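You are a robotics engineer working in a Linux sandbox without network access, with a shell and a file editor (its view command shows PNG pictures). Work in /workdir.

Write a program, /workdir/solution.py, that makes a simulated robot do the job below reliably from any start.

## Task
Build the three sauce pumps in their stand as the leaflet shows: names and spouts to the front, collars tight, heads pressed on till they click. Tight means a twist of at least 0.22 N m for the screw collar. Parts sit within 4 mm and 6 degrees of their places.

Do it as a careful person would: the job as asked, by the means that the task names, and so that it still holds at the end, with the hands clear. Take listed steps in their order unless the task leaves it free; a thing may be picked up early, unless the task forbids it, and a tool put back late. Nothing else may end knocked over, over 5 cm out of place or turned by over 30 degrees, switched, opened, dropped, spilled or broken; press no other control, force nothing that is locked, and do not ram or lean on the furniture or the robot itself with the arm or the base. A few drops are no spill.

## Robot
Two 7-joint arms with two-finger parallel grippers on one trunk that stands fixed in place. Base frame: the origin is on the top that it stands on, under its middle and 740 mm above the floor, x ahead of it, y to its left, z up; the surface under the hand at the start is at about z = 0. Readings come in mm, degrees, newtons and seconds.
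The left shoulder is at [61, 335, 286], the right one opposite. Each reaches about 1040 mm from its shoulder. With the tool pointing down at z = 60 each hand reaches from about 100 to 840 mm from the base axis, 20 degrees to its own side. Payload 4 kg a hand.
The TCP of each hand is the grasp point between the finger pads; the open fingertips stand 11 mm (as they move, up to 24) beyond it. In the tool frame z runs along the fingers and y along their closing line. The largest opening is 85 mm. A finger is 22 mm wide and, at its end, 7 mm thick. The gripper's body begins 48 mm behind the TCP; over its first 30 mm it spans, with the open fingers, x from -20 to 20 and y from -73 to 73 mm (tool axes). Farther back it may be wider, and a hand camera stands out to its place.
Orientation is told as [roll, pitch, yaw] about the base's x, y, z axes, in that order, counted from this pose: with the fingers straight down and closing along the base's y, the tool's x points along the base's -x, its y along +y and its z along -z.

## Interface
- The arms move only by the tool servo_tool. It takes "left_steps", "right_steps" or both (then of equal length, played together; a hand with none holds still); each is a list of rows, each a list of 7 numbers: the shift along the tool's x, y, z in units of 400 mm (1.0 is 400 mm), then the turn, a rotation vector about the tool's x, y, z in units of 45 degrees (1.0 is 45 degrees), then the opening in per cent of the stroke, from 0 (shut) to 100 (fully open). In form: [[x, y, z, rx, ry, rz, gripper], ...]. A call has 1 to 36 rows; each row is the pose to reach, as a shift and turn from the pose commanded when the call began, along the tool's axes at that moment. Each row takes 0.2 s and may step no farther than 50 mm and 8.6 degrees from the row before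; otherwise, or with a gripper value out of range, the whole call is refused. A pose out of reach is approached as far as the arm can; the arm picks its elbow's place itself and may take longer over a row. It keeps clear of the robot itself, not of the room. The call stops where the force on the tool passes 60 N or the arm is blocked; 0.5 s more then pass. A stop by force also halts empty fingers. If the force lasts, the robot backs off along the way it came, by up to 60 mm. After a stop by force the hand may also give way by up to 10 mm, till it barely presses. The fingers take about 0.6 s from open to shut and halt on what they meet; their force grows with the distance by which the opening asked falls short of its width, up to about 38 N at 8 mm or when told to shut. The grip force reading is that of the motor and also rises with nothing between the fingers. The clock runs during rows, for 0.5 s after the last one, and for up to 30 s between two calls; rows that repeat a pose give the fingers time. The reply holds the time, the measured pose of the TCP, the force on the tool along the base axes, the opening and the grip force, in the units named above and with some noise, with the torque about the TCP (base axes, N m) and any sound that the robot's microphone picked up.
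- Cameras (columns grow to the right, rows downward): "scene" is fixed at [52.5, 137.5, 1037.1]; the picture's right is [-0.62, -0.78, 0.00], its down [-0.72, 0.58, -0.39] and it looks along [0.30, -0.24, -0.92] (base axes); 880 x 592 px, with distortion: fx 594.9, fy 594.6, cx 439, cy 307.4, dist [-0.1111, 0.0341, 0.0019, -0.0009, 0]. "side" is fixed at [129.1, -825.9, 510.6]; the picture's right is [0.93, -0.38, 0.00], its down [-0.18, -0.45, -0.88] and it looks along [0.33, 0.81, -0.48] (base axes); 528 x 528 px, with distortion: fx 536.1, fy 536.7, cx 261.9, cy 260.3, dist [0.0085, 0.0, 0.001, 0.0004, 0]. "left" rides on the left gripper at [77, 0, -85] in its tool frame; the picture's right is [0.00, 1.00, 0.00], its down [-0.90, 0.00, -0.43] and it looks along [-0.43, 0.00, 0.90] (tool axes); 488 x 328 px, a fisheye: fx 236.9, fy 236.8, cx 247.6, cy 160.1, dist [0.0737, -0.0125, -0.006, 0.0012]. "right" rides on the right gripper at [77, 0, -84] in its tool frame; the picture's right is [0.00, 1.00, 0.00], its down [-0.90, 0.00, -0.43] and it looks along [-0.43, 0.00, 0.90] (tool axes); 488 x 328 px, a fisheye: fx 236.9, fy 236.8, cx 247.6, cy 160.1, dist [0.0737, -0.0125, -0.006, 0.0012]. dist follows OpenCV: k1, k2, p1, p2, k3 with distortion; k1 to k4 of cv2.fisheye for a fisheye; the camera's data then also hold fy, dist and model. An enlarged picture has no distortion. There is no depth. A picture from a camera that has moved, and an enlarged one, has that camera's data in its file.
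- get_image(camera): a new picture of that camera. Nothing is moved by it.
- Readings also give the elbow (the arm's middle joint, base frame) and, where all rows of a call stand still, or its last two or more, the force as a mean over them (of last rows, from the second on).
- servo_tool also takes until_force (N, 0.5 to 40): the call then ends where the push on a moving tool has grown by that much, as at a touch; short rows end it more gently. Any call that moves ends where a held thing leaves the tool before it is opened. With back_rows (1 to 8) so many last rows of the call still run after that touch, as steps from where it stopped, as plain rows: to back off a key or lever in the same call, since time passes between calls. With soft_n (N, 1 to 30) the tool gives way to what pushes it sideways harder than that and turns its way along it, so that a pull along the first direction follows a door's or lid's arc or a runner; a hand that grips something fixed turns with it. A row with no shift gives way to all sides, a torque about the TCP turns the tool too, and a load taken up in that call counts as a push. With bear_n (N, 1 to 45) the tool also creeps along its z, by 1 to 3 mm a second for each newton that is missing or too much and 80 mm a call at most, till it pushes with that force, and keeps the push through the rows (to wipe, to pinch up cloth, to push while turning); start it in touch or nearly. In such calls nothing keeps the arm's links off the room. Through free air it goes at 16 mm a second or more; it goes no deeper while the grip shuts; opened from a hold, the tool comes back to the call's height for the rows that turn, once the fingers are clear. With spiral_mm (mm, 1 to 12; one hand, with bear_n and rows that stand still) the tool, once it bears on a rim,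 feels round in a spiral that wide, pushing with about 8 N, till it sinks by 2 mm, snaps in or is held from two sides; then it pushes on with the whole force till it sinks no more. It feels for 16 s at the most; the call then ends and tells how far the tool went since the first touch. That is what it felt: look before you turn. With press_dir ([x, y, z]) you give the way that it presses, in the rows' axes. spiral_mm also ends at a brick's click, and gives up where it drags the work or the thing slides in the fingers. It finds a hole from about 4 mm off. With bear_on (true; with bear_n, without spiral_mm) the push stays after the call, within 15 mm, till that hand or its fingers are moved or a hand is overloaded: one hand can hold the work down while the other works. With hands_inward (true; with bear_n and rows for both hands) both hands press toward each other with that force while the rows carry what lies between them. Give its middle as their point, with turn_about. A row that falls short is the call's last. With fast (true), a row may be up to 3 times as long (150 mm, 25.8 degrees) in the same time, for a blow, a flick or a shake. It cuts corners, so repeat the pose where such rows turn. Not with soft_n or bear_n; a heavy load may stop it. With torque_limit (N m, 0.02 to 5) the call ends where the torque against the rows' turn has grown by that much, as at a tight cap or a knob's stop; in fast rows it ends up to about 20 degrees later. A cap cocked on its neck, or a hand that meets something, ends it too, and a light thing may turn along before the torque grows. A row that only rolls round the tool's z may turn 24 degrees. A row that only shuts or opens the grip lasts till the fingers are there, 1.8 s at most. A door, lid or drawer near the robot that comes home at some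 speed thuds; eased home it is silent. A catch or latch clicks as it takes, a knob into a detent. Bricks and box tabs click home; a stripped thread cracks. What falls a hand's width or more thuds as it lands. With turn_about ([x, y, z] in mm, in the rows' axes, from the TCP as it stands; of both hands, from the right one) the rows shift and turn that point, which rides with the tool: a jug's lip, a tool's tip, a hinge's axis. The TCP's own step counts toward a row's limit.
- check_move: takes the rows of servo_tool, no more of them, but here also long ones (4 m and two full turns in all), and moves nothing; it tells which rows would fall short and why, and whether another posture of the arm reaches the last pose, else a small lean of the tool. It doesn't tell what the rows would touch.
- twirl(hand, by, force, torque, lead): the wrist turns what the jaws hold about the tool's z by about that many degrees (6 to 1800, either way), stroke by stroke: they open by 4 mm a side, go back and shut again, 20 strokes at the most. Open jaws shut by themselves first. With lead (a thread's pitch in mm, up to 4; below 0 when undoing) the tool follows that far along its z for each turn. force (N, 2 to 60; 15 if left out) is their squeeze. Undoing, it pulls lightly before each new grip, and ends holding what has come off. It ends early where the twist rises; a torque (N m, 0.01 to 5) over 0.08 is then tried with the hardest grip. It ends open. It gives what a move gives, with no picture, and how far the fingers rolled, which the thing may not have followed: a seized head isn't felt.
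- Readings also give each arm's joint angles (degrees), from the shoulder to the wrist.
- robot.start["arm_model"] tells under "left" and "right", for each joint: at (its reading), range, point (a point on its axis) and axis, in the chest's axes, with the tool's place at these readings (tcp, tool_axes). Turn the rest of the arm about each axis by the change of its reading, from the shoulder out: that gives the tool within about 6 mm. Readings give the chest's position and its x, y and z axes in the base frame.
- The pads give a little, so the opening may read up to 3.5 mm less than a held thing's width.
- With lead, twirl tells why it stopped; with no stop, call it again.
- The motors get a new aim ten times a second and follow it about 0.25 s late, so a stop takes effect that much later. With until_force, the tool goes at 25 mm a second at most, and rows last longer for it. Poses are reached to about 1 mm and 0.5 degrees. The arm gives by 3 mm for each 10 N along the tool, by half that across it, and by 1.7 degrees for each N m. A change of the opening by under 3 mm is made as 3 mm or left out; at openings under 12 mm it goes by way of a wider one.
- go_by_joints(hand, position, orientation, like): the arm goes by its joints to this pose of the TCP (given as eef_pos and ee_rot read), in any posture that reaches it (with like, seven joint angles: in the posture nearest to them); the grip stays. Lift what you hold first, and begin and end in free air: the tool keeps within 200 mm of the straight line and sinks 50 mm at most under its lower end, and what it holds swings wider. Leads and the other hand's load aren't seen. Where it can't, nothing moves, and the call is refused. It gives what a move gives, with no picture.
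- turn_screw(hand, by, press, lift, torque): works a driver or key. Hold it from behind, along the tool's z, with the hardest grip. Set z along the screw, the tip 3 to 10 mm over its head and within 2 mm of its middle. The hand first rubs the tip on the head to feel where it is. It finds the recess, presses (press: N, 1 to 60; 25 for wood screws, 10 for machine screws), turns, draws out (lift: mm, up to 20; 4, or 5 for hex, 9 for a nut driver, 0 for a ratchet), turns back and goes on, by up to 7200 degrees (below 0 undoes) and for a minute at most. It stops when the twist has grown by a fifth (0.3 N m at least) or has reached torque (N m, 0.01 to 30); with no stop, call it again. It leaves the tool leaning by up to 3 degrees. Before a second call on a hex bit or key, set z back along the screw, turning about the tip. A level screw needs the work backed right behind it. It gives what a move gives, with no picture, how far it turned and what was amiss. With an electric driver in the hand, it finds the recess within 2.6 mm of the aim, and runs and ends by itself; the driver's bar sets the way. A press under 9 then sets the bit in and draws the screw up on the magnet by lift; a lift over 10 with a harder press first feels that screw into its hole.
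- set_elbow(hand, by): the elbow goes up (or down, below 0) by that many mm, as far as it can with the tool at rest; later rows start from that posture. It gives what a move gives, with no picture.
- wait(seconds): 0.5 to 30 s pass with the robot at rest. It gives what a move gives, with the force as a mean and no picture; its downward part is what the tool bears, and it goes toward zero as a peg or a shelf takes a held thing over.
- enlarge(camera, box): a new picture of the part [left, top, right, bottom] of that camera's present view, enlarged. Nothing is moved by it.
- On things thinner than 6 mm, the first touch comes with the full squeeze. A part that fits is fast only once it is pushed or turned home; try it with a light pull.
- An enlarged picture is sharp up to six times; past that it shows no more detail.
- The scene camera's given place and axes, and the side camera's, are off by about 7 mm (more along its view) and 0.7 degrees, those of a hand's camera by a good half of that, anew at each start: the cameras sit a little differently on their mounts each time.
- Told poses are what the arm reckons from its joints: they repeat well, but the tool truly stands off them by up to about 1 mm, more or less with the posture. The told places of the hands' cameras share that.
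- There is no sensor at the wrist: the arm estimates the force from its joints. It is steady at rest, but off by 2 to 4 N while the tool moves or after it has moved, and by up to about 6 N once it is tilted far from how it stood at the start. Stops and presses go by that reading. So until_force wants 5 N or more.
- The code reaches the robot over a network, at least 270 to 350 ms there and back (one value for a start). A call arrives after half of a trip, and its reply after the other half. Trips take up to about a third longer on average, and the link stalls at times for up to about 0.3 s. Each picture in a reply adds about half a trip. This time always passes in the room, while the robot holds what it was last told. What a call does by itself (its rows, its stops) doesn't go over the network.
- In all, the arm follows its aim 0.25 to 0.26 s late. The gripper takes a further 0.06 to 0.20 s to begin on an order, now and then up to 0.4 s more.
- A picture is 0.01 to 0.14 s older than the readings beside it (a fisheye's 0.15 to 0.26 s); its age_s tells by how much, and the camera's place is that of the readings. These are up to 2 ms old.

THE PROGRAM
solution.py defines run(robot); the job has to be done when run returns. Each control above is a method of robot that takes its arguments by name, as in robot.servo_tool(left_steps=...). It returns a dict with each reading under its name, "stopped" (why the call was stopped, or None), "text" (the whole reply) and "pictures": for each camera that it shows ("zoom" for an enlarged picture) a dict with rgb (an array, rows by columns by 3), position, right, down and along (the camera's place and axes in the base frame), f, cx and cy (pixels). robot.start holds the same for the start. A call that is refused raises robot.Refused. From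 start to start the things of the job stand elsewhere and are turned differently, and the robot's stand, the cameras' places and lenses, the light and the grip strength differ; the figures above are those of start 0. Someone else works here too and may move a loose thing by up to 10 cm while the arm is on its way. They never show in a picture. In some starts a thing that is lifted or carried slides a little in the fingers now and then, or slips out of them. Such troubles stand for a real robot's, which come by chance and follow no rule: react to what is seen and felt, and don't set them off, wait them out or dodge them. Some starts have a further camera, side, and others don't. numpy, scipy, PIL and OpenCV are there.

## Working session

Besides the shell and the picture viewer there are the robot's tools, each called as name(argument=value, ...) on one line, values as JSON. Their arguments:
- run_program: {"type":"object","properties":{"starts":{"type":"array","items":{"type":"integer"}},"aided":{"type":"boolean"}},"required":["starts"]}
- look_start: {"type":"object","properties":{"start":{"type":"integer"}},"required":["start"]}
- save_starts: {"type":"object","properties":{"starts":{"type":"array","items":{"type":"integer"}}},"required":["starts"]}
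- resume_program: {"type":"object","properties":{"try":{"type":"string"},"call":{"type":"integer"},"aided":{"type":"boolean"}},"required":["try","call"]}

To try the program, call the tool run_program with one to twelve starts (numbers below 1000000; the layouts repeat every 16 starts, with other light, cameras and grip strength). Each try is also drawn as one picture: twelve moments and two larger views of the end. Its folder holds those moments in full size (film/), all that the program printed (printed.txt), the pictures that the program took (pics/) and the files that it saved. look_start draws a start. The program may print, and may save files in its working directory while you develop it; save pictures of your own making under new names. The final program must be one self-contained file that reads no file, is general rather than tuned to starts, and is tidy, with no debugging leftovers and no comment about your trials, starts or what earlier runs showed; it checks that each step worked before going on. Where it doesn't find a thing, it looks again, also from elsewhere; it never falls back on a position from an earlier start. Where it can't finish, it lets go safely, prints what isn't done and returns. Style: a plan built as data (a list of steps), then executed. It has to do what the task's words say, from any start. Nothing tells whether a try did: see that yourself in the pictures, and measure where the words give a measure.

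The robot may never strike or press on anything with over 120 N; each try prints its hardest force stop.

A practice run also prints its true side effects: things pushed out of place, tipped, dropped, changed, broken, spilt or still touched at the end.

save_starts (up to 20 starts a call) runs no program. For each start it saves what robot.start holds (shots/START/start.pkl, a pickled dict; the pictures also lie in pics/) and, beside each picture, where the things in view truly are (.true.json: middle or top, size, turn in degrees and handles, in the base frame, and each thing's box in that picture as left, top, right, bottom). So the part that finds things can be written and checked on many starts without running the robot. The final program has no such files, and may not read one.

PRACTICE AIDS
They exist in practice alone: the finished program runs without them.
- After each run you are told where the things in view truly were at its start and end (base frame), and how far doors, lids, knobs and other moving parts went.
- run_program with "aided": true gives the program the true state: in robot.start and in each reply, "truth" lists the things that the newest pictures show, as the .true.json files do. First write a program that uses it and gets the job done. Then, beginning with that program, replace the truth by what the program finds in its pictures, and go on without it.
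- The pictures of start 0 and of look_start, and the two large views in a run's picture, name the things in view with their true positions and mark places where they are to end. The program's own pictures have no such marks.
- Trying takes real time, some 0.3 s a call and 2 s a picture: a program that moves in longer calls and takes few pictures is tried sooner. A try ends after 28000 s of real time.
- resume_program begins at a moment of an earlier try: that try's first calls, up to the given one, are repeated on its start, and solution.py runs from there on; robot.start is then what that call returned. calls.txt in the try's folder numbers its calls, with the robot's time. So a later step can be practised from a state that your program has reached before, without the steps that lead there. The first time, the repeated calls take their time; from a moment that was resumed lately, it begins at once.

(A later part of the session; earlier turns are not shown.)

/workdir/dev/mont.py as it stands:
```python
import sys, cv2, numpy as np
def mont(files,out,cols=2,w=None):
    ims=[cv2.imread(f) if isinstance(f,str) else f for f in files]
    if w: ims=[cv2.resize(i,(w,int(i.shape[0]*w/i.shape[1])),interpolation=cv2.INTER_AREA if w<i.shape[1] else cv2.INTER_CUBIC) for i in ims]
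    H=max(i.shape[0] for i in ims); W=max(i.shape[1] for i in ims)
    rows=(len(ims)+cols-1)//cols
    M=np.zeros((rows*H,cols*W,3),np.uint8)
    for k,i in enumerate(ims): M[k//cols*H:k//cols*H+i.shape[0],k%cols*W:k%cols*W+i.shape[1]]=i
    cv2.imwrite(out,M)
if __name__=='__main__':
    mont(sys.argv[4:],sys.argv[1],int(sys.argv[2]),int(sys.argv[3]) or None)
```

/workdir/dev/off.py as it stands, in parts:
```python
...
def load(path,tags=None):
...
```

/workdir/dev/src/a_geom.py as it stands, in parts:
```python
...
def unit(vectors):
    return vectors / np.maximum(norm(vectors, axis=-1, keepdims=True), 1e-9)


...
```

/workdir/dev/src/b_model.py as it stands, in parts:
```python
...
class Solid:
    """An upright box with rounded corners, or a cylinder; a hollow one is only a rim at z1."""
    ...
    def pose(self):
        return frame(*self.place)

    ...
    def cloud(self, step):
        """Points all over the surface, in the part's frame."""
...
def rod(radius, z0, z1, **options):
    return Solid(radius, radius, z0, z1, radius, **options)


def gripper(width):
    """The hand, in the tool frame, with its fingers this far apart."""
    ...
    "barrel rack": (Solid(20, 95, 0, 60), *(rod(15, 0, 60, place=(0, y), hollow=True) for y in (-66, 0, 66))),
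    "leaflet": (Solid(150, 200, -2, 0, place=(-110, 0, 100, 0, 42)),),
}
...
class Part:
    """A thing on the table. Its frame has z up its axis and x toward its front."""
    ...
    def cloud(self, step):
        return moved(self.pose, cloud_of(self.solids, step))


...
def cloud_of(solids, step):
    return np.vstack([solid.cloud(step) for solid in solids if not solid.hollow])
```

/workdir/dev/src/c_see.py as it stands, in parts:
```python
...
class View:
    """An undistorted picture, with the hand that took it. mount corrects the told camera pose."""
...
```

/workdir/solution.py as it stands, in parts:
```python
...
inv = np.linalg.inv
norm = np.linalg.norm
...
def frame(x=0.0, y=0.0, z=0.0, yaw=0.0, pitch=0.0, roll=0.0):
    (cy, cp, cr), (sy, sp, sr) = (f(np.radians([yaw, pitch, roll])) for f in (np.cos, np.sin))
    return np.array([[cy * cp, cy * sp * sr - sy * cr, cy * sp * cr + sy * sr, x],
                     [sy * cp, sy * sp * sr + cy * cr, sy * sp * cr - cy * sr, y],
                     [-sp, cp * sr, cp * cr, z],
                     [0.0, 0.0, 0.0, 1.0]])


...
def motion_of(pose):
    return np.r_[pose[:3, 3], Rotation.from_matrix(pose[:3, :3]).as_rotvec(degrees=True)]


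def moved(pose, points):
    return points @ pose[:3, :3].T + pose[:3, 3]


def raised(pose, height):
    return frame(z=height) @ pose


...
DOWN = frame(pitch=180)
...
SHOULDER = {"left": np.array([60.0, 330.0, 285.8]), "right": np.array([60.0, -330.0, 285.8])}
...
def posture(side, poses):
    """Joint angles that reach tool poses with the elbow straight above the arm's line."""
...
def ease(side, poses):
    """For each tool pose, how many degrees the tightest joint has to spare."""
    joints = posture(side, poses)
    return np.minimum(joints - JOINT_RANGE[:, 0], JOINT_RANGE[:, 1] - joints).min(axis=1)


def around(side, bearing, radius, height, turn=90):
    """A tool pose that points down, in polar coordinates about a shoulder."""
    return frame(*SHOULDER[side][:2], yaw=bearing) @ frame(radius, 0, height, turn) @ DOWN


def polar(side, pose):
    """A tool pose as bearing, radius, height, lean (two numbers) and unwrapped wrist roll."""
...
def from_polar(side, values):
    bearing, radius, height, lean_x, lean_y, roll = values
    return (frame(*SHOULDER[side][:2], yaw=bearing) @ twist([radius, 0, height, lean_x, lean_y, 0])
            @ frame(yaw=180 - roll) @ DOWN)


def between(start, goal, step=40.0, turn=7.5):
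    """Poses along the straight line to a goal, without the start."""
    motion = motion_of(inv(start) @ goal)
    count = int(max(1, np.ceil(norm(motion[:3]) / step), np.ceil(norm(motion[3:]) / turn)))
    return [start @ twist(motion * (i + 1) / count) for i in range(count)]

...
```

View /workdir/v/a.png

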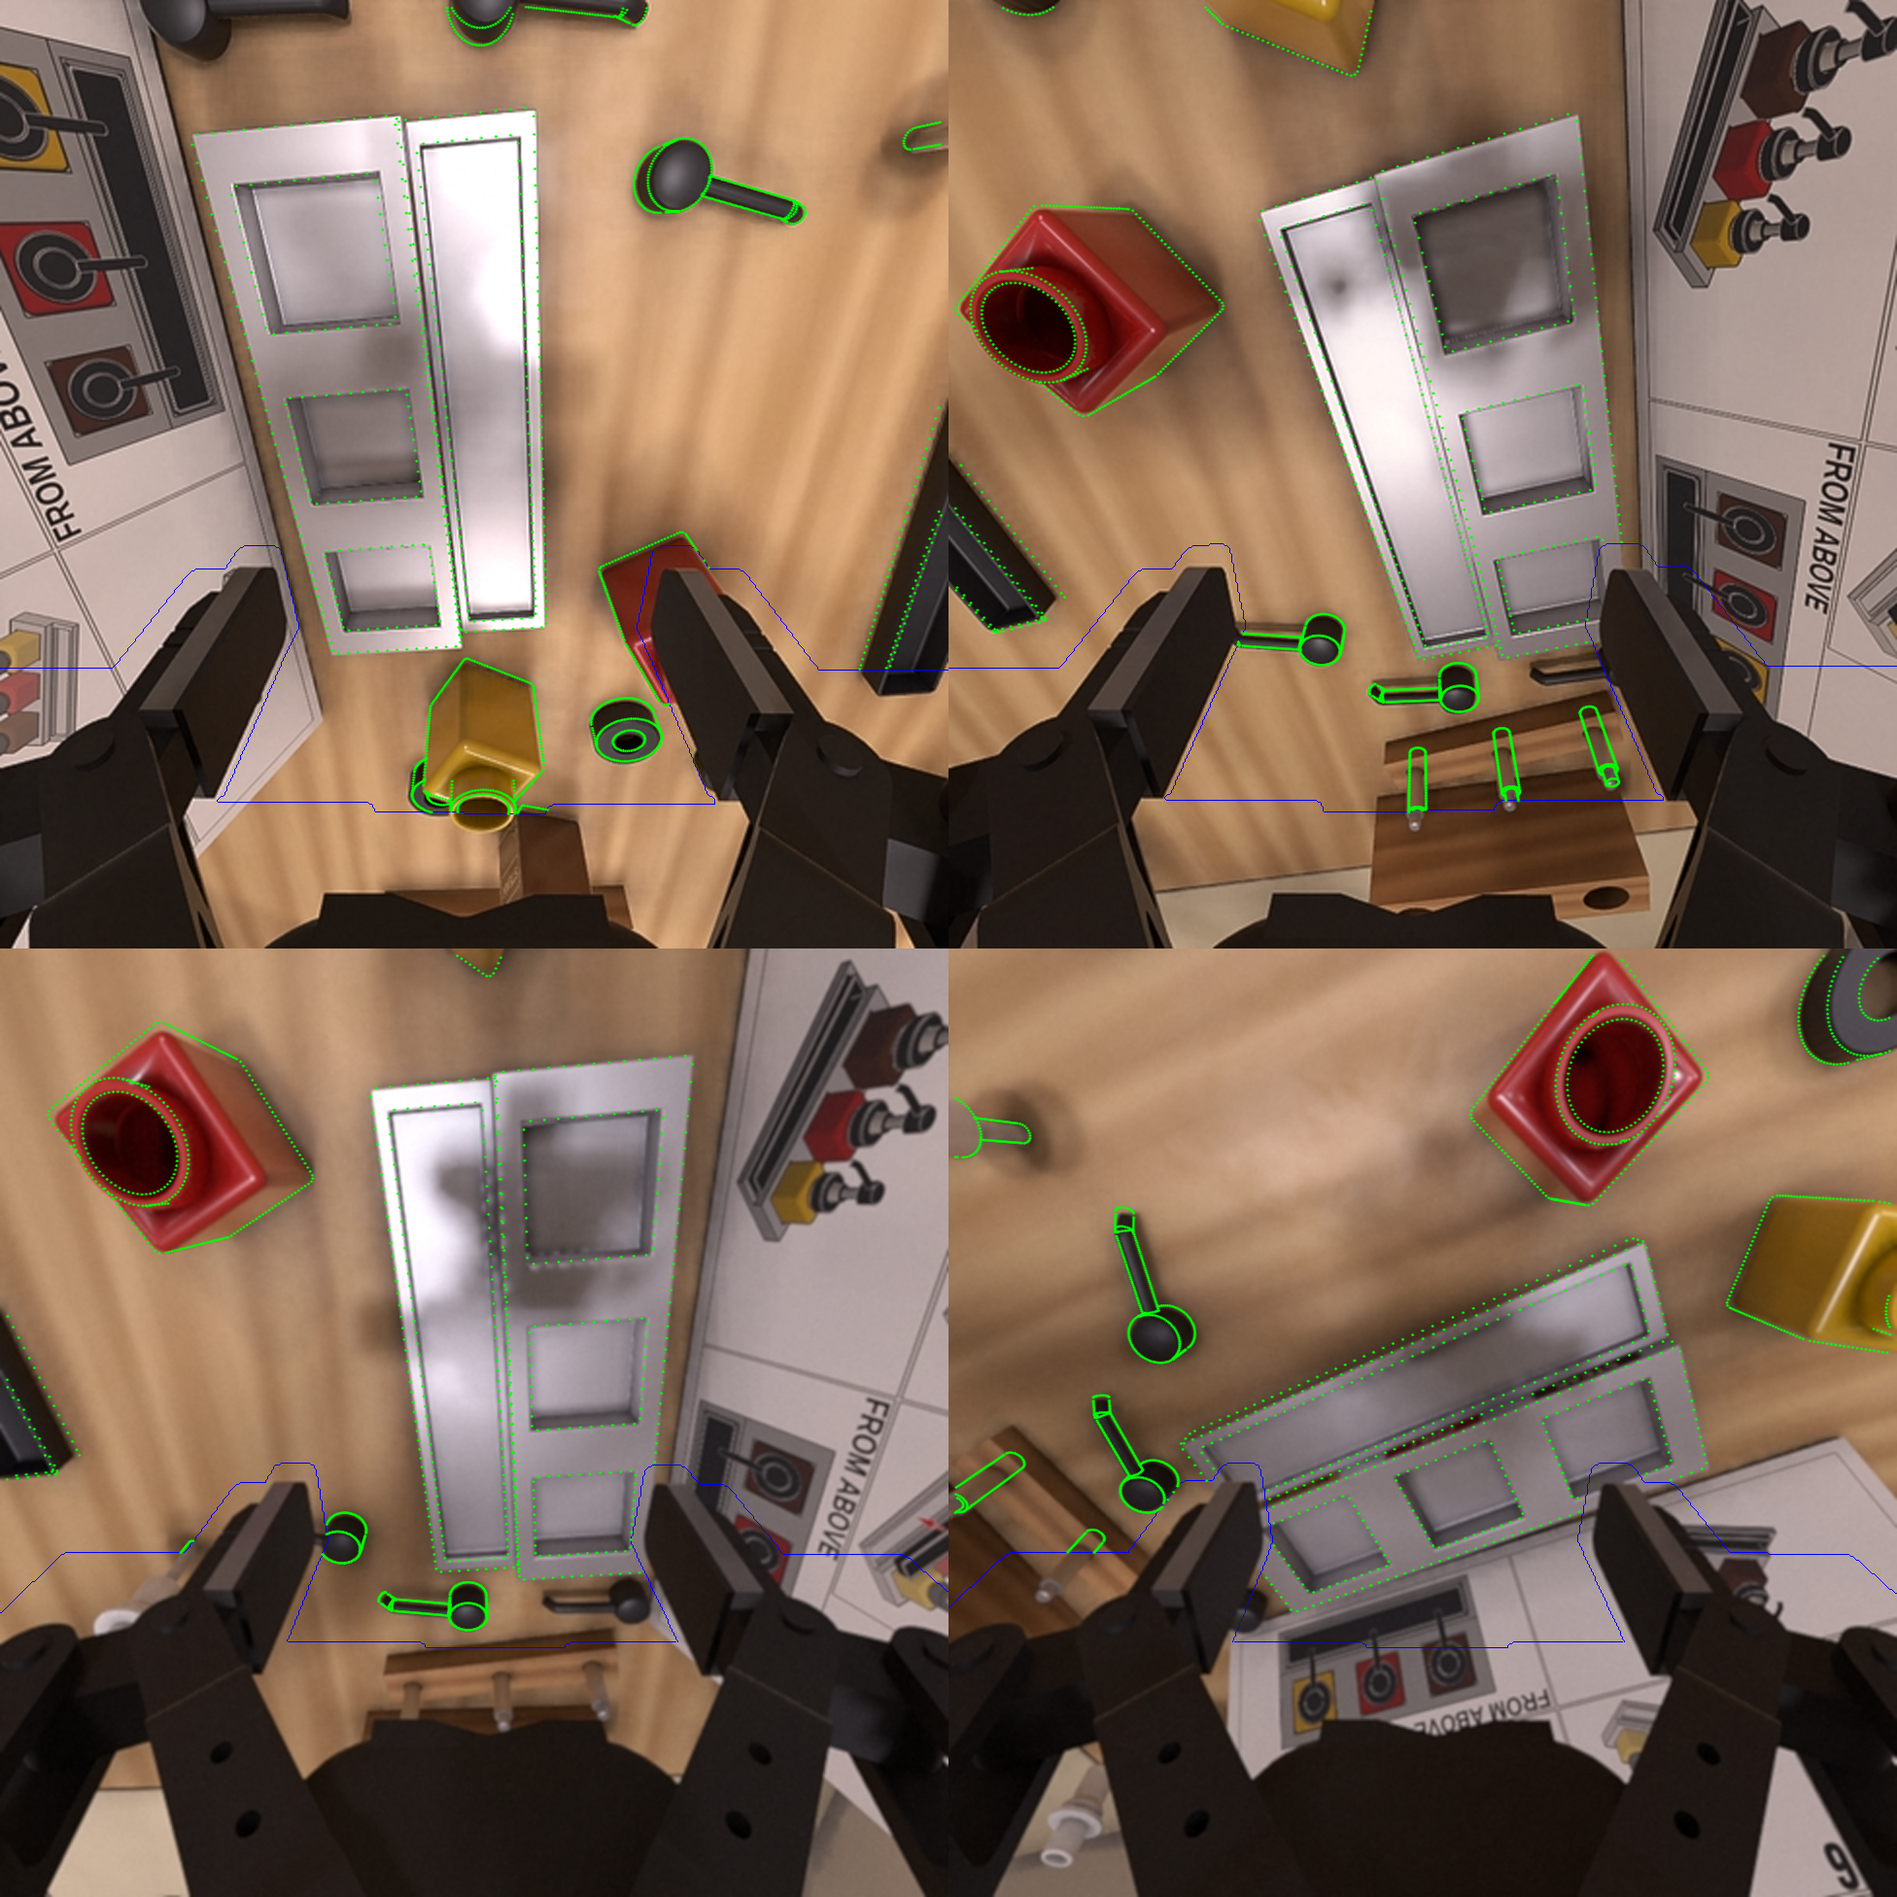

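```bash
cd /workdir && cat >> dev/off.py <<'EOF'
def pinhole(p,f=200,size=(900,640)):
    K=np.array([[p['f'],0,p['cx']],[0,p['fy'],p['cy']],[0,0,1]]); K2=np.array([[f,0,size[0]/2],[0,f,size[1]/2],[0,0,1.]])
    if p['model']=='fisheye': m=cv2.fisheye.initUndistortRectifyMap(K,np.array(p['dist']),np.eye(3),K2,size,cv2.CV_32FC1)
    else: m=cv2.initUndistortRectifyMap(K,np.array(p['dist']),np.eye(3),K2,size,cv2.CV_32FC1)
    q={k:v for k,v in p.items() if k not in('dist','model')}
    q.update(rgb=cv2.remap(p['rgb'],m[0],m[1],cv2.INTER_CUBIC),f=f,cx=size[0]/2,cy=size[1]/2); return q
EOF
cat > dev/t2.py <<'EOF'
exec(open('/workdir/dev/off.py').read())
d=pickle.load(open('runs/010_start2/data.pkl','rb'))
vs,mounts,tp=load('runs/010_start2/data.pkl',['calib'])
for side in mounts:
    st=Part('stand',tp[0].pose.copy()); v=[x for x in vs if x.side==side]
    fit([st],v,tp[1:],reaches=(12,8,6,4,3,2,1.5,1,1,1),mount=mounts[side])
sv=[v for v in d['views'] if v['tag']=='survey']
def ray(v,uv):
    p=v['pic']; K=np.array([[p['f'],0,p['cx']],[0,p['fy'],p['cy']],[0,0,1]])
    n=cv2.fisheye.undistortPoints(np.float32([[uv]]),K,np.array(p['dist']))[0,0]
    T=np.eye(4); T[:3]=np.array([p[k] for k in ('right','down','along','position')]).T; T=T@mounts[v['side']]
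    return T[:3,3],unit(T[:3,:3]@[n[0],n[1],1])
def tri(*rs):
    A=sum(np.eye(3)-np.outer(d,d) for c,d in rs); b=sum((np.eye(3)-np.outer(d,d))@c for c,d in rs); return np.linalg.solve(A,b)
def onz(r,z=0): return r[0]+r[1]*(z-r[0][2])/r[1][2]
print('BL',onz(ray(sv[1],(208,120))),tri(ray(sv[1],(208,120)),ray(sv[0],(252,227)),ray(sv[7],(110,117))))
print('BR',onz(ray(sv[6],(211,83))),onz(ray(sv[0],(93,111))))
print('TR',tri(ray(sv[6],(17,92)),ray(sv[0],(-6,248))))
sc=[v for v in d['views'] if v['tag']=='scene'][0]['pic']
cv2.imwrite('v/a.png',cv2.resize(sc['rgb'][:,:,::-1],None,fx=2,fy=2,interpolation=cv2.INTER_CUBIC))
# TL on side plane
for z in (150,180,200,220,240,260): print(z,onz(ray(sv[1],(53,238)),z),onz(ray(sv[6],(17,92)),z))
print('wall',onz(ray(sv[6],(115,65))),onz(ray(sv[1],(170,230))),onz(ray(sv[2],(115,100))))
EOF
python3 dev/t2.py
```

```text
BL [545.29 192.01   0.  ] [542.14 188.89   6.98]
BR [ 545.79 -227.79    0.  ] [ 539.16 -223.65    0.  ]
TR [ 717.   -218.17  249.44]
150 [896.35 250.4  150.  ] [ 830.47 -183.06  150.  ]
180 [843.   234.22 180.  ] [ 793.96 -194.99  180.  ]
200 [807.43 223.44 200.  ] [ 769.62 -202.94  200.  ]
220 [771.86 212.65 220.  ] [ 745.29 -210.89  220.  ]
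240 [736.3  201.86 240.  ] [ 720.95 -218.85  240.  ]
260 [700.73 191.08 260.  ] [ 696.61 -226.8   260.  ]
wall [ 734.02 -221.91    0.  ] [743.68 399.1    0.  ] [730.94 442.72  -0.  ]
```

View /workdir/v/a.png

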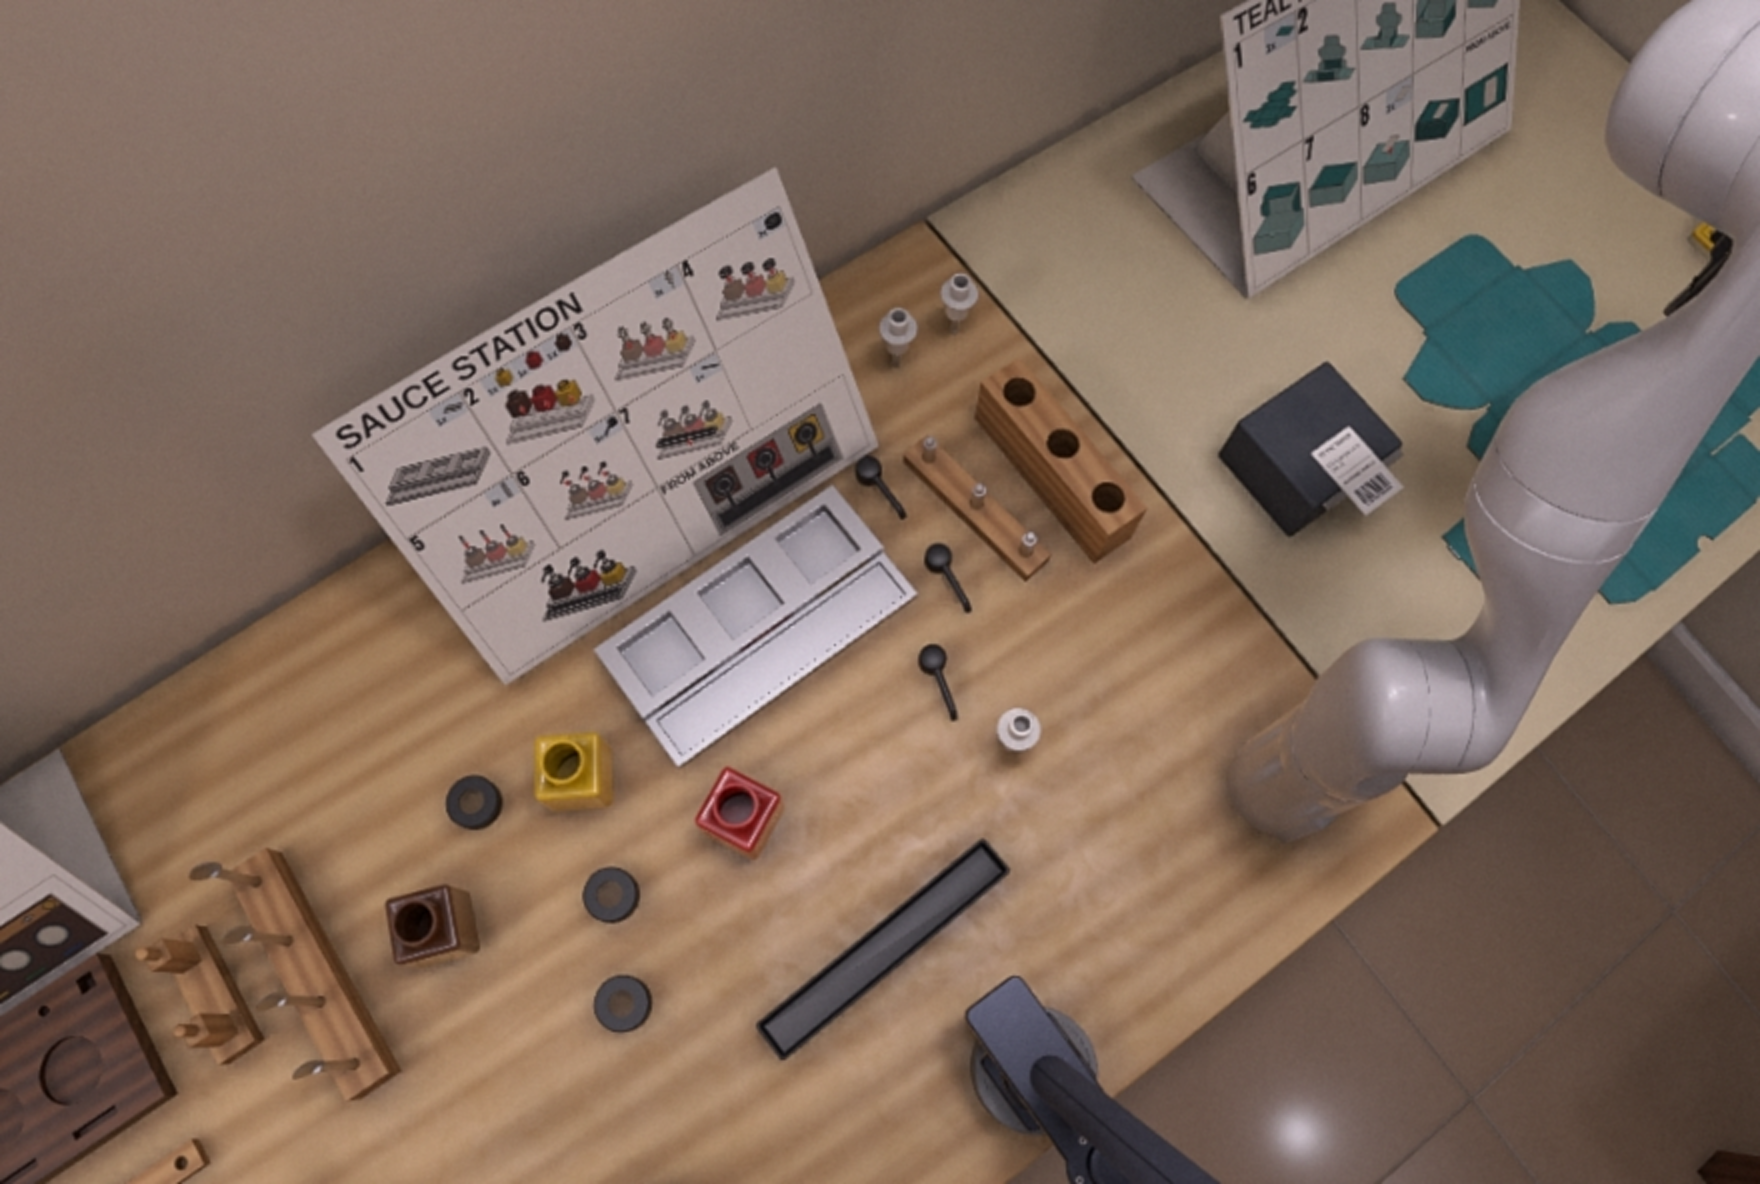

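```bash
cd /workdir && python3 - <<'EOF'
import re
s=open('dev/src/b_model.py').read()
s=s.replace('''"leaflet": (Solid(150, 200, -2, 0, place=(-110, 0, 100, 0, 42)),),''','''"leaflet": (Solid(148.5, 210, -2, 0, place=(-74.3, 0, 130, 0, 60)),),''')
open('dev/src/b_model.py','w').write(s)
EOF
cat > dev/src/e_room.py <<'EOF'


# --------------------------------------------------------------------------- free space

class Room:
    """A map of how high things stand. Ground beyond the kit may hold things of unknown shape."""

    CELL, CORNER, SIZE = 2.0, np.array([-300.0, -1200.0]), (700, 1150)
    MARGINS = (2, 4, 8, 14)
    STRANGE_HEIGHT, LEAFLET_HEIGHT, LEAFLET_DEPTH, WALL_DEPTH = 180.0, 275.0, 150.0, 200.0
    ROBOT = (rod(52, 0, 400, place=(60, 330)), rod(52, 0, 400, place=(60, -330)), Solid(80, 65, 0, 400, 40))

    def __init__(self, parts, without=()):
        ground = np.stack(np.indices(self.SIZE), -1) * self.CELL + self.CORNER
        height = np.zeros(self.SIZE, np.float32)
        for points in [cloud_of(self.ROBOT, 1.9), *(p.cloud(1.9) for p in parts if p not in without)]:
            np.maximum.at(height, self.cells(points), points[:, 2])
        leaflet = next((part.pose for part in parts if part.kind == "leaflet"), None)
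        if leaflet is None:
            height = np.maximum(height, self.LEAFLET_HEIGHT)
            self.depth = self.beyond = np.zeros(self.SIZE, np.float32)
        else:
            self.depth = (leaflet[:2, 3] - ground) @ leaflet[:2, 0]
            height[self.depth > self.WALL_DEPTH] = 2000
            outside = np.ones(self.SIZE, np.uint8)
            kit = np.vstack([part.cloud(100) for part in parts])
            cv2.fillConvexPoly(outside, cv2.convexHull(np.int32(np.c_[self.cells(kit)][:, ::-1])), 0)
            self.beyond = cv2.distanceTransform(outside, cv2.DIST_L2, 3) * self.CELL
        self.strange = np.where(self.depth > 0, self.LEAFLET_HEIGHT, self.STRANGE_HEIGHT)
        self.heights = [cv2.dilate(height, cv2.getStructuringElement(cv2.MORPH_ELLIPSE, (m + 1, m + 1)))
                        for m in self.MARGINS]

    def cells(self, points):
        index = np.clip(np.rint((points[..., :2] - self.CORNER) / self.CELL), 0, np.subtract(self.SIZE, 1))
        return index[..., 0].astype(int), index[..., 1].astype(int)

    def gap(self, points):
        """The widest of the margins that all points keep from known things; 0 if they touch."""
        cells = self.cells(points)
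        return max([m for m, height in zip(self.MARGINS, self.heights)
                    if (points[..., 2] > height[cells] + 1.5).all()], default=0)

    def risk(self, points):
        """How far the points reach out over unknown ground, or toward the wall."""
        cells = self.cells(points)
        return max((self.beyond[cells] * (points[..., 2] < self.strange[cells])).max(),
                   2 * (self.depth[cells].max() - self.LEAFLET_DEPTH))

    def lift(self, points):
        """How far the points have to be raised to pass well over everything."""
        cells = self.cells(points)
        floor = np.maximum(self.heights[-1][cells], (self.beyond[cells] > 60) * self.strange[cells])
        return (floor + 14 - points[..., 2]).max(axis=-1)


def route(side, start, goal, room, body):
    """Tool poses from start to goal: up, over as low as is clear, and down. None if there is no way."""
    ends = polar(side, start), polar(side, goal)
    span = np.abs(ends[1] - ends[0])
    count = 2 * int(max(np.hypot(span[1], np.radians(span[0]) * max(ends[0][1], ends[1][1])) / 42,
                        np.hypot(abs((ends[1] - ends[0])[[0, 5]] @ [1, -1]), norm(span[3:5])) / 8) + 1)
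    share = np.linspace(0, 1, count + 1)[:, None]
    arc = ends[0] + share * (ends[1] - ends[0])
    chord, tucked = arc.copy(), arc.copy()
    x, y = (start[:2, 3] + share * (goal - start)[:2, 3] - SHOULDER[side][:2]).T
    chord[:, 0], chord[:, 1] = np.degrees(np.arctan2(y, x)), np.hypot(x, y)
    tucked[:, 1] += (360 - arc[:, 1]) * np.minimum(1, 3 * np.minimum(share, 1 - share)[:, 0])
    options = []
    for detour, values in enumerate((chord, arc, tucked)):
        poses = np.array([from_polar(side, row) for row in values])
        need = poses[:, 2, 3] + room.lift(np.array([moved(pose, body) for pose in poses]))
        need = np.r_[start[2, 3], (need - 30 * np.maximum(np.abs(share - share.T) * count - 1, 0)).max(1), goal[2, 3]]
        poses[:, 2, 3] = np.minimum(np.maximum.accumulate(need), np.maximum.accumulate(need[::-1])[::-1])[1:-1]
        spare = ease(side, poses).min()
        if spare > min(0, ease(side, [start, goal]).min()) - 3:
            options.append((poses[:, 2, 3].max() + 20 * detour - 3 * min(spare, 10), detour, poses))
    if not options:
        return None
    corners = [start, *min(options)[2][::2], goal]
    return [pose for a, b in zip(corners, corners[1:]) if norm(motion_of(inv(a) @ b)) > 0.5
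            for pose in between(a, b, 48, 8.4)]
EOF
cat > dev/src/f_arm.py <<'EOF'


# ---------------------------------------------------------------------------------- arms

STROKE = 85.0


class Setback(Exception):
    """An attempt has failed; the step may be tried again."""


class Arm:
    """One arm with its gripper and its camera."""

    def __init__(self, robot, side):
        self.robot, self.side, self.readings = robot, side, robot.start
        self.opening = STROKE
        self.lens = robot.start["pictures"][side]
        camera = np.eye(4)
        camera[:3] = np.array([self.lens[key] for key in ("right", "down", "along", "position")]).T
        self.camera, self.mount = inv(self.pose) @ camera, np.eye(4)
        self.load, self.grasp = None, None

    def reading(self, name):
        return np.array(self.readings[f"{self.side}_{name}"], float)

    @property
    def pose(self):
        return frame(*self.reading("eef_pos"), *self.reading("ee_rot")[::-1]) @ DOWN

    @property
    def body(self):
        """Points on the hand and on what it holds, in the tool frame."""
        points = cloud_of(gripper(round(float(self.reading("width")))), 12)
        if self.load is None:
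            return points
        return np.vstack([points, moved(inv(self.grasp), cloud_of(self.load.solids, 12))])

    def call(self, control, **arguments):
        """Uses a control of the robot; returns why it stopped early, if it did."""
        try:
            self.readings = getattr(self.robot, control)(**arguments)
        except self.robot.Refused as refusal:
            raise Setback(f"{control} was refused: {refusal}") from None
        if self.load is not None:
            self.load.pose = self.pose @ inv(self.grasp)
        return self.readings["stopped"]

    def follow(self, poses, **options):
        base, stopped = self.pose, None
        while poses and not stopped:
            motions = list(itertools.takewhile(lambda motion: norm(motion[3:]) < 160,
                                               (motion_of(inv(base) @ pose) for pose in poses[:36])))
            rows = [[*(motion[:3] / 400).tolist(), *(motion[3:] / 45).tolist(),
                     float(100 * self.opening / STROKE)] for motion in motions]
            stopped = self.call("servo_tool", **{f"{self.side}_steps": rows}, **options)
            base, poses = poses[len(rows) - 1], poses[len(rows):]
        return stopped

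    def line(self, goal, step=30.0, **options):
        return self.follow(between(self.pose, goal, step), **options)

    def travel(self, goal, room):
        poses = route(self.side, self.pose, goal, room, self.body)
        if poses is None:
            raise Setback(f"the {self.side} arm finds no clear way")
        stopped = self.follow(poses)
        if stopped:
            raise Setback(f"the {self.side} arm stopped on its way: {stopped}")
        if abs(self.reading("joint angles")[2]) > 20 and abs(posture(self.side, goal)[0, 6]) < 140:
            self.call("set_elbow", hand=self.side, by=300)

    def open(self, opening):
        self.opening = float(np.clip(opening, 0, STROKE))
        return self.follow([self.pose])

    def picture(self, box):
        picture = self.robot.enlarge(camera=self.side, box=[int(v) for v in box])["pictures"]["zoom"]
        return View(picture, self.mount, self.pose, float(self.reading("width")))

    def look(self, points, margin=12):
        """An enlarged picture round some points of the room."""
        local = moved(inv(self.pose @ self.camera @ self.mount), points)
        angle = np.arctan2(norm(local[:, :2], axis=1), local[:, 2])[:, None]
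        bent = angle * np.polyval([*self.lens["dist"][::-1], 1], angle ** 2)
        size = np.array(self.lens["rgb"].shape[1::-1])
        pixels = np.clip(unit(local[:, :2]) * bent * self.lens["f"] + [self.lens["cx"], self.lens["cy"]], 0, size)
        side = np.clip(np.ptp(pixels, axis=0).max() + 2 * margin, 100, size.min())
        corner = np.clip((pixels.min(0) + pixels.max(0) - side) / 2, 0, size - side)
        return self.picture([*corner, *(corner + side)])
EOF
cat > dev/e6.py <<'EOF'

import pickle, time
_call=Arm.call
def call(s,control,**k):
    t=time.time(); r=_call(s,control,**k); rows=k.get(s.side+'_steps')
    print(s.side,control,len(rows) if rows else k,'t',s.readings['t'],'real %.1f'%(time.time()-t),s.reading('eef_pos'),s.reading('ee_rot'),'q',s.reading('joint angles'),r)
    if control!='servo_tool': print('    ',[l for l in s.readings['text'].split('\n') if not l.startswith(('left_','right_','t:','chest'))])
    return r
Arm.call=call
out=[]; TAG=['']
def picture(s,box):
    r=s.robot.enlarge(camera=s.side,box=[int(v) for v in box]); p=r['pictures']['zoom']
    out.append(dict(tag=TAG[0],side=s.side,pic=p,tool=s.pose,width=float(s.reading('width')),truth=r.get('truth')))
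Arm.picture=picture
KN={'pump stand':'stand','pump barrel':'barrel','pump plunger':'plunger','screw collar':'collar','pump head':'head','drip pan':'pan'}
def from_truth(t):
    k=KN.get(t['name'],'crock' if 'crock' in t['name'] else None)
    T=frame(t['centre'][0],t['centre'][1],t['foot_top_z'][0],t['yaw']-90)
    if k=='head': T=T@frame(-24)
    return Part(k,T)
def run(robot):
    L,R=Arm(robot,'left'),Arm(robot,'right')
    parts=[from_truth(t) for t in robot.start['truth']]
    st=[p for p in parts if p.kind=='stand'][0]
    blind=Room([])
    def survey(a,bs):
        for b in bs:
            a.travel(around(a.side,b,420,320),blind); TAG[0]='survey'
            a.picture([30,0,260,230]); a.picture([228,0,458,230])
    def calib(a):
        TAG[0]='calib'
        x,y=st.pose[:2,3]-SHOULDER[a.side][:2]; b=np.degrees(np.arctan2(y,x))
        leaf=Part('leaflet',frame(st.pose[0,3]+75,st.pose[1,3],0,180))
        room=Room(parts+[leaf])
        for turn,z,back in ((55,150,100),(100,200,130),(150,150,-10),(-150,220,30),(-100,150,110),(-55,220,40)):
            T=frame(st.pose[0,3]-30,st.pose[1,3],z,b+turn)@frame(-back)@DOWN
            if ease(a.side,T)[0]<0 or room.gap(moved(T,a.body))<14: print('skip',turn); continue
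            a.travel(T,room); a.look(st.cloud(100),30)
    for a in (L,R):
        if a.pose[2,3]<320: a.line(raised(a.pose,320-a.pose[2,3]))
    R.travel(around('right',-75,420,320),blind)
    survey(L,(-50,-20,10)); calib(L)
    L.travel(around('left',65,330,320),blind)
    out.append(dict(tag='scene',side='scene',pic=robot.get_image(camera='scene')['pictures']['scene']))
    survey(R,(-75,-45,-15,15,45,75)); calib(R)
    pickle.dump(dict(views=out,truth=robot.start['truth']),open('data.pkl','wb'))
EOF
cat dev/src/*.py dev/e6.py > solution.py; python3 -c "
import pickle; s=pickle.load(open('shots/2/start.pkl','rb')); print(s['pictures']['left'].keys()); print(s.keys())"
```

```text
dict_keys(['position', 'right', 'down', 'along', 'f', 'cx', 'cy', 'fy', 'dist', 'model', 'age_s', 'rgb'])
dict_keys(['stopped', 'text', 't', 'left_eef_pos', 'left_ee_rot', 'left_contact_force', 'left_ft_torque', 'left_width', 'left_grip_force', 'left_joint angles', 'left_elbow', 'right_eef_pos', 'right_ee_rot', 'right_contact_force', 'right_ft_torque', 'right_width', 'right_grip_force', 'right_joint angles', 'right_elbow', 'chest position', 'chest axes', 'pictures', 'arm_model'])
```

run_program(starts=[21], aided=true)

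```text
start 21: the program ran to its end; ended at 112 s after 73 calls; force stops 0; side effects: none; picture: runs/011_start21/film.png
truly, at the start (base frame, mm): pump stand middle [448.0, 25.0, 13.0], turned -87.0 degrees; steak crock middle [235.0, 305.0, 39.0], turned 170.0 degrees; pump barrel middle [642.0, -322.0, 45.0], turned 108.0 degrees; pump plunger middle [336.0, -158.0, 30.0], turned -91.0 degrees; chili crock middle [492.0, 307.0, 39.0], turned 67.0 degrees; pump barrel middle [308.0, 26.0, 45.0], turned 59.0 degrees; pump plunger middle [402.0, -159.0, 30.0], turned -91.0 degrees; mustard crock middle [665.0, 267.0, 39.0], turned -140.0 degrees; pump barrel middle [528.0, -286.0, 45.0], turned -122.0 degrees; pump plunger middle [468.0, -160.0, 30.0], turned -91.0 degrees; drip pan middle [150.0, -4.0, 9.0], turned 88.0 degrees; screw collar middle [400.0, 338.0, 9.0], turned -69.0 degrees; pump head middle [219.0, -229.0, 11.0], turned -47.0 degrees; screw collar middle [260.0, 176.0, 9.0], turned -65.0 degrees; pump head middle [316.0, -88.0, 11.0], turned -62.0 degrees; screw collar middle [429.0, 227.0, 9.0], turned -91.0 degrees
truly, at the end (base frame, mm): pump stand middle [448.0, 25.0, 13.0], turned -87.0 degrees; steak crock middle [235.0, 305.0, 39.0], turned 170.0 degrees; pump barrel middle [642.0, -322.0, 45.0], turned 108.0 degrees; pump plunger middle [336.0, -158.0, 30.0], turned -91.0 degrees; chili crock middle [492.0, 307.0, 39.0], turned 67.0 degrees; pump barrel middle [308.0, 26.0, 45.0], turned 59.0 degrees; pump plunger middle [402.0, -159.0, 30.0], turned -91.0 degrees; mustard crock middle [665.0, 267.0, 39.0], turned -140.0 degrees; pump barrel middle [528.0, -286.0, 45.0], turned -122.0 degrees; pump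 plunger middle [468.0, -160.0, 30.0], turned -91.0 degrees; drip pan middle [150.0, -4.0, 9.0], turned 88.0 degrees; screw collar middle [400.0, 338.0, 9.0], turned -69.0 degrees; pump head middle [219.0, -229.0, 11.0], turned -47.0 degrees; screw collar middle [260.0, 176.0, 9.0], turned -65.0 degrees; pump head middle [316.0, -88.0, 11.0], turned -62.0 degrees; screw collar middle [429.0, 227.0, 9.0], turned -91.0 degrees
d as far as the arm can: row 1']
right servo_tool 6 t 78.2 real 1.0 [357.1 -32.9 319.3] [1.000e-01 1.000e-01 1.349e+02] q [ 24.4  17.9 -28.3  85.2   8.6  79.3 -98.3] None
right set_elbow {'hand': 'right', 'by': 300} t 79.3 real 0.5 [357.3 -33.3 319.4] [1.000e-01 1.000e-01 1.349e+02] q [ 24.4  17.8 -28.2  85.2   8.5  79.2 -98.2] None
     ['right hand out of reach, approached as far as the arm can: row 1']
right servo_tool 7 t 82.5 real 1.0 [168.7  75.8 319.8] [ -0.2   0.  164.7] q [  47.5   19.3  -38.5   85.1   12.2   79.5 -101.9] None
right set_elbow {'hand': 'right', 'by': 300} t 84.2 real 0.9 [169.   75.8 319.9] [ 1.00e-01 -1.00e-01  1.65e+02] q [ 57.4  17.2 -23.7  85.2   6.9  79.1 -96.5] None
     ['right hand out of reach, approached as far as the arm can: row 1']
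right servo_tool 13 t 89.3 real 1.9 [430.6 -72.9 150.6] [ 0.1 -0.1 97.5] q [  33.7   29.    -1.1   99.1    0.5   52.  -117.5] None
right servo_tool 8 t 92.9 real 1.4 [521.8 -54.4 200.2] [  0.    0.4 142.4] q [ 24.6  36.4 -11.2  76.1   7.5  68.1 -74.1] None
right servo_tool 9 t 96.0 real 1.3 [407.5  23.1 150.4] [   0.     0.  -167.6] q [ 29.9  36.5 -24.9  89.4  17.2  57.9 -47.3] None
right set_elbow {'hand': 'right', 'by': 300} t 97.5 real 0.9 [407.8  23.  150.6] [-2.000e-01 -1.000e-01 -1.678e+02] q [ 35.2  35.1 -15.8  89.6  10.6  56.8 -41.9] None
     ['right hand out of reach, approached as far as the arm can: row 1']
right servo_tool 10 t 100.8 real 1.3 [426.6  53.3 219.7] [ 1.000e-01  1.000e-01 -1.073e+02] q [ 28.9  37.6 -31.5  75.1  19.6  72.6  11.8] None
right set_elbow {'hand': 'right', 'by': 300} t 102.1 real 0.6 [426.7  53.5 219.5] [ 1.000e-01  0.000e+00 -1.073e+02] q [ 32.1  36.4 -25.4  75.2  15.6  71.7  14.7] None
     ['right hand out of reach, approached as far as the arm can: row 1']
right servo_tool 9 t 105.2 real 1.1 [358.6 118.1 150.6] [  0.1  -0.2 -57.5] q [ 37.   44.1 -35.7  79.3  26.8  65.1  46.2] None
right set_elbow {'hand': 'right', 'by': 300} t 106.8 real 0.7 [358.9 117.7 150.5] [  0.1  -0.2 -57.6] q [ 45.7  40.6 -18.7  79.8  13.9  61.9  55.6] None
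     ['right hand out of reach, approached as far as the arm can: row 1']
right servo_tool 8 t 109.7 real 1.1 [379.4  33.7 220.3] [  0.4   0.3 -12.3] q [ 26.9  32.2 -34.7  85.4  18.6  68.1 103.4] None
right set_elbow {'hand': 'right', 'by': 300} t 111.1 real 0.8 [379.1  33.6 219.5] [  0.2   0.4 -12.4] q [ 31.   30.8 -27.6  85.5  14.4  67.3 106.8] None
     ['right hand out of reach, approached as far as the arm can: row 1']
```

```bash
cd /workdir && sed -i 's/reading("joint angles")\[2\]) > 20/reading("joint angles")[2]) > 35/' dev/src/f_arm.py && python3 - <<'EOF'
s=open('dev/e6.py').read()
s=s.replace("import pickle, time\n","import pickle, time, builtins\nLOG=open('log.txt','w')\ndef print(*a): builtins.print(*a,file=LOG,flush=True)\nnp.set_printoptions(precision=1,suppress=True,linewidth=170)\n")
open('dev/e6.py','w').write(s)
EOF
cat dev/src/*.py dev/e6.py > solution.py
```

```text
(no output)
```

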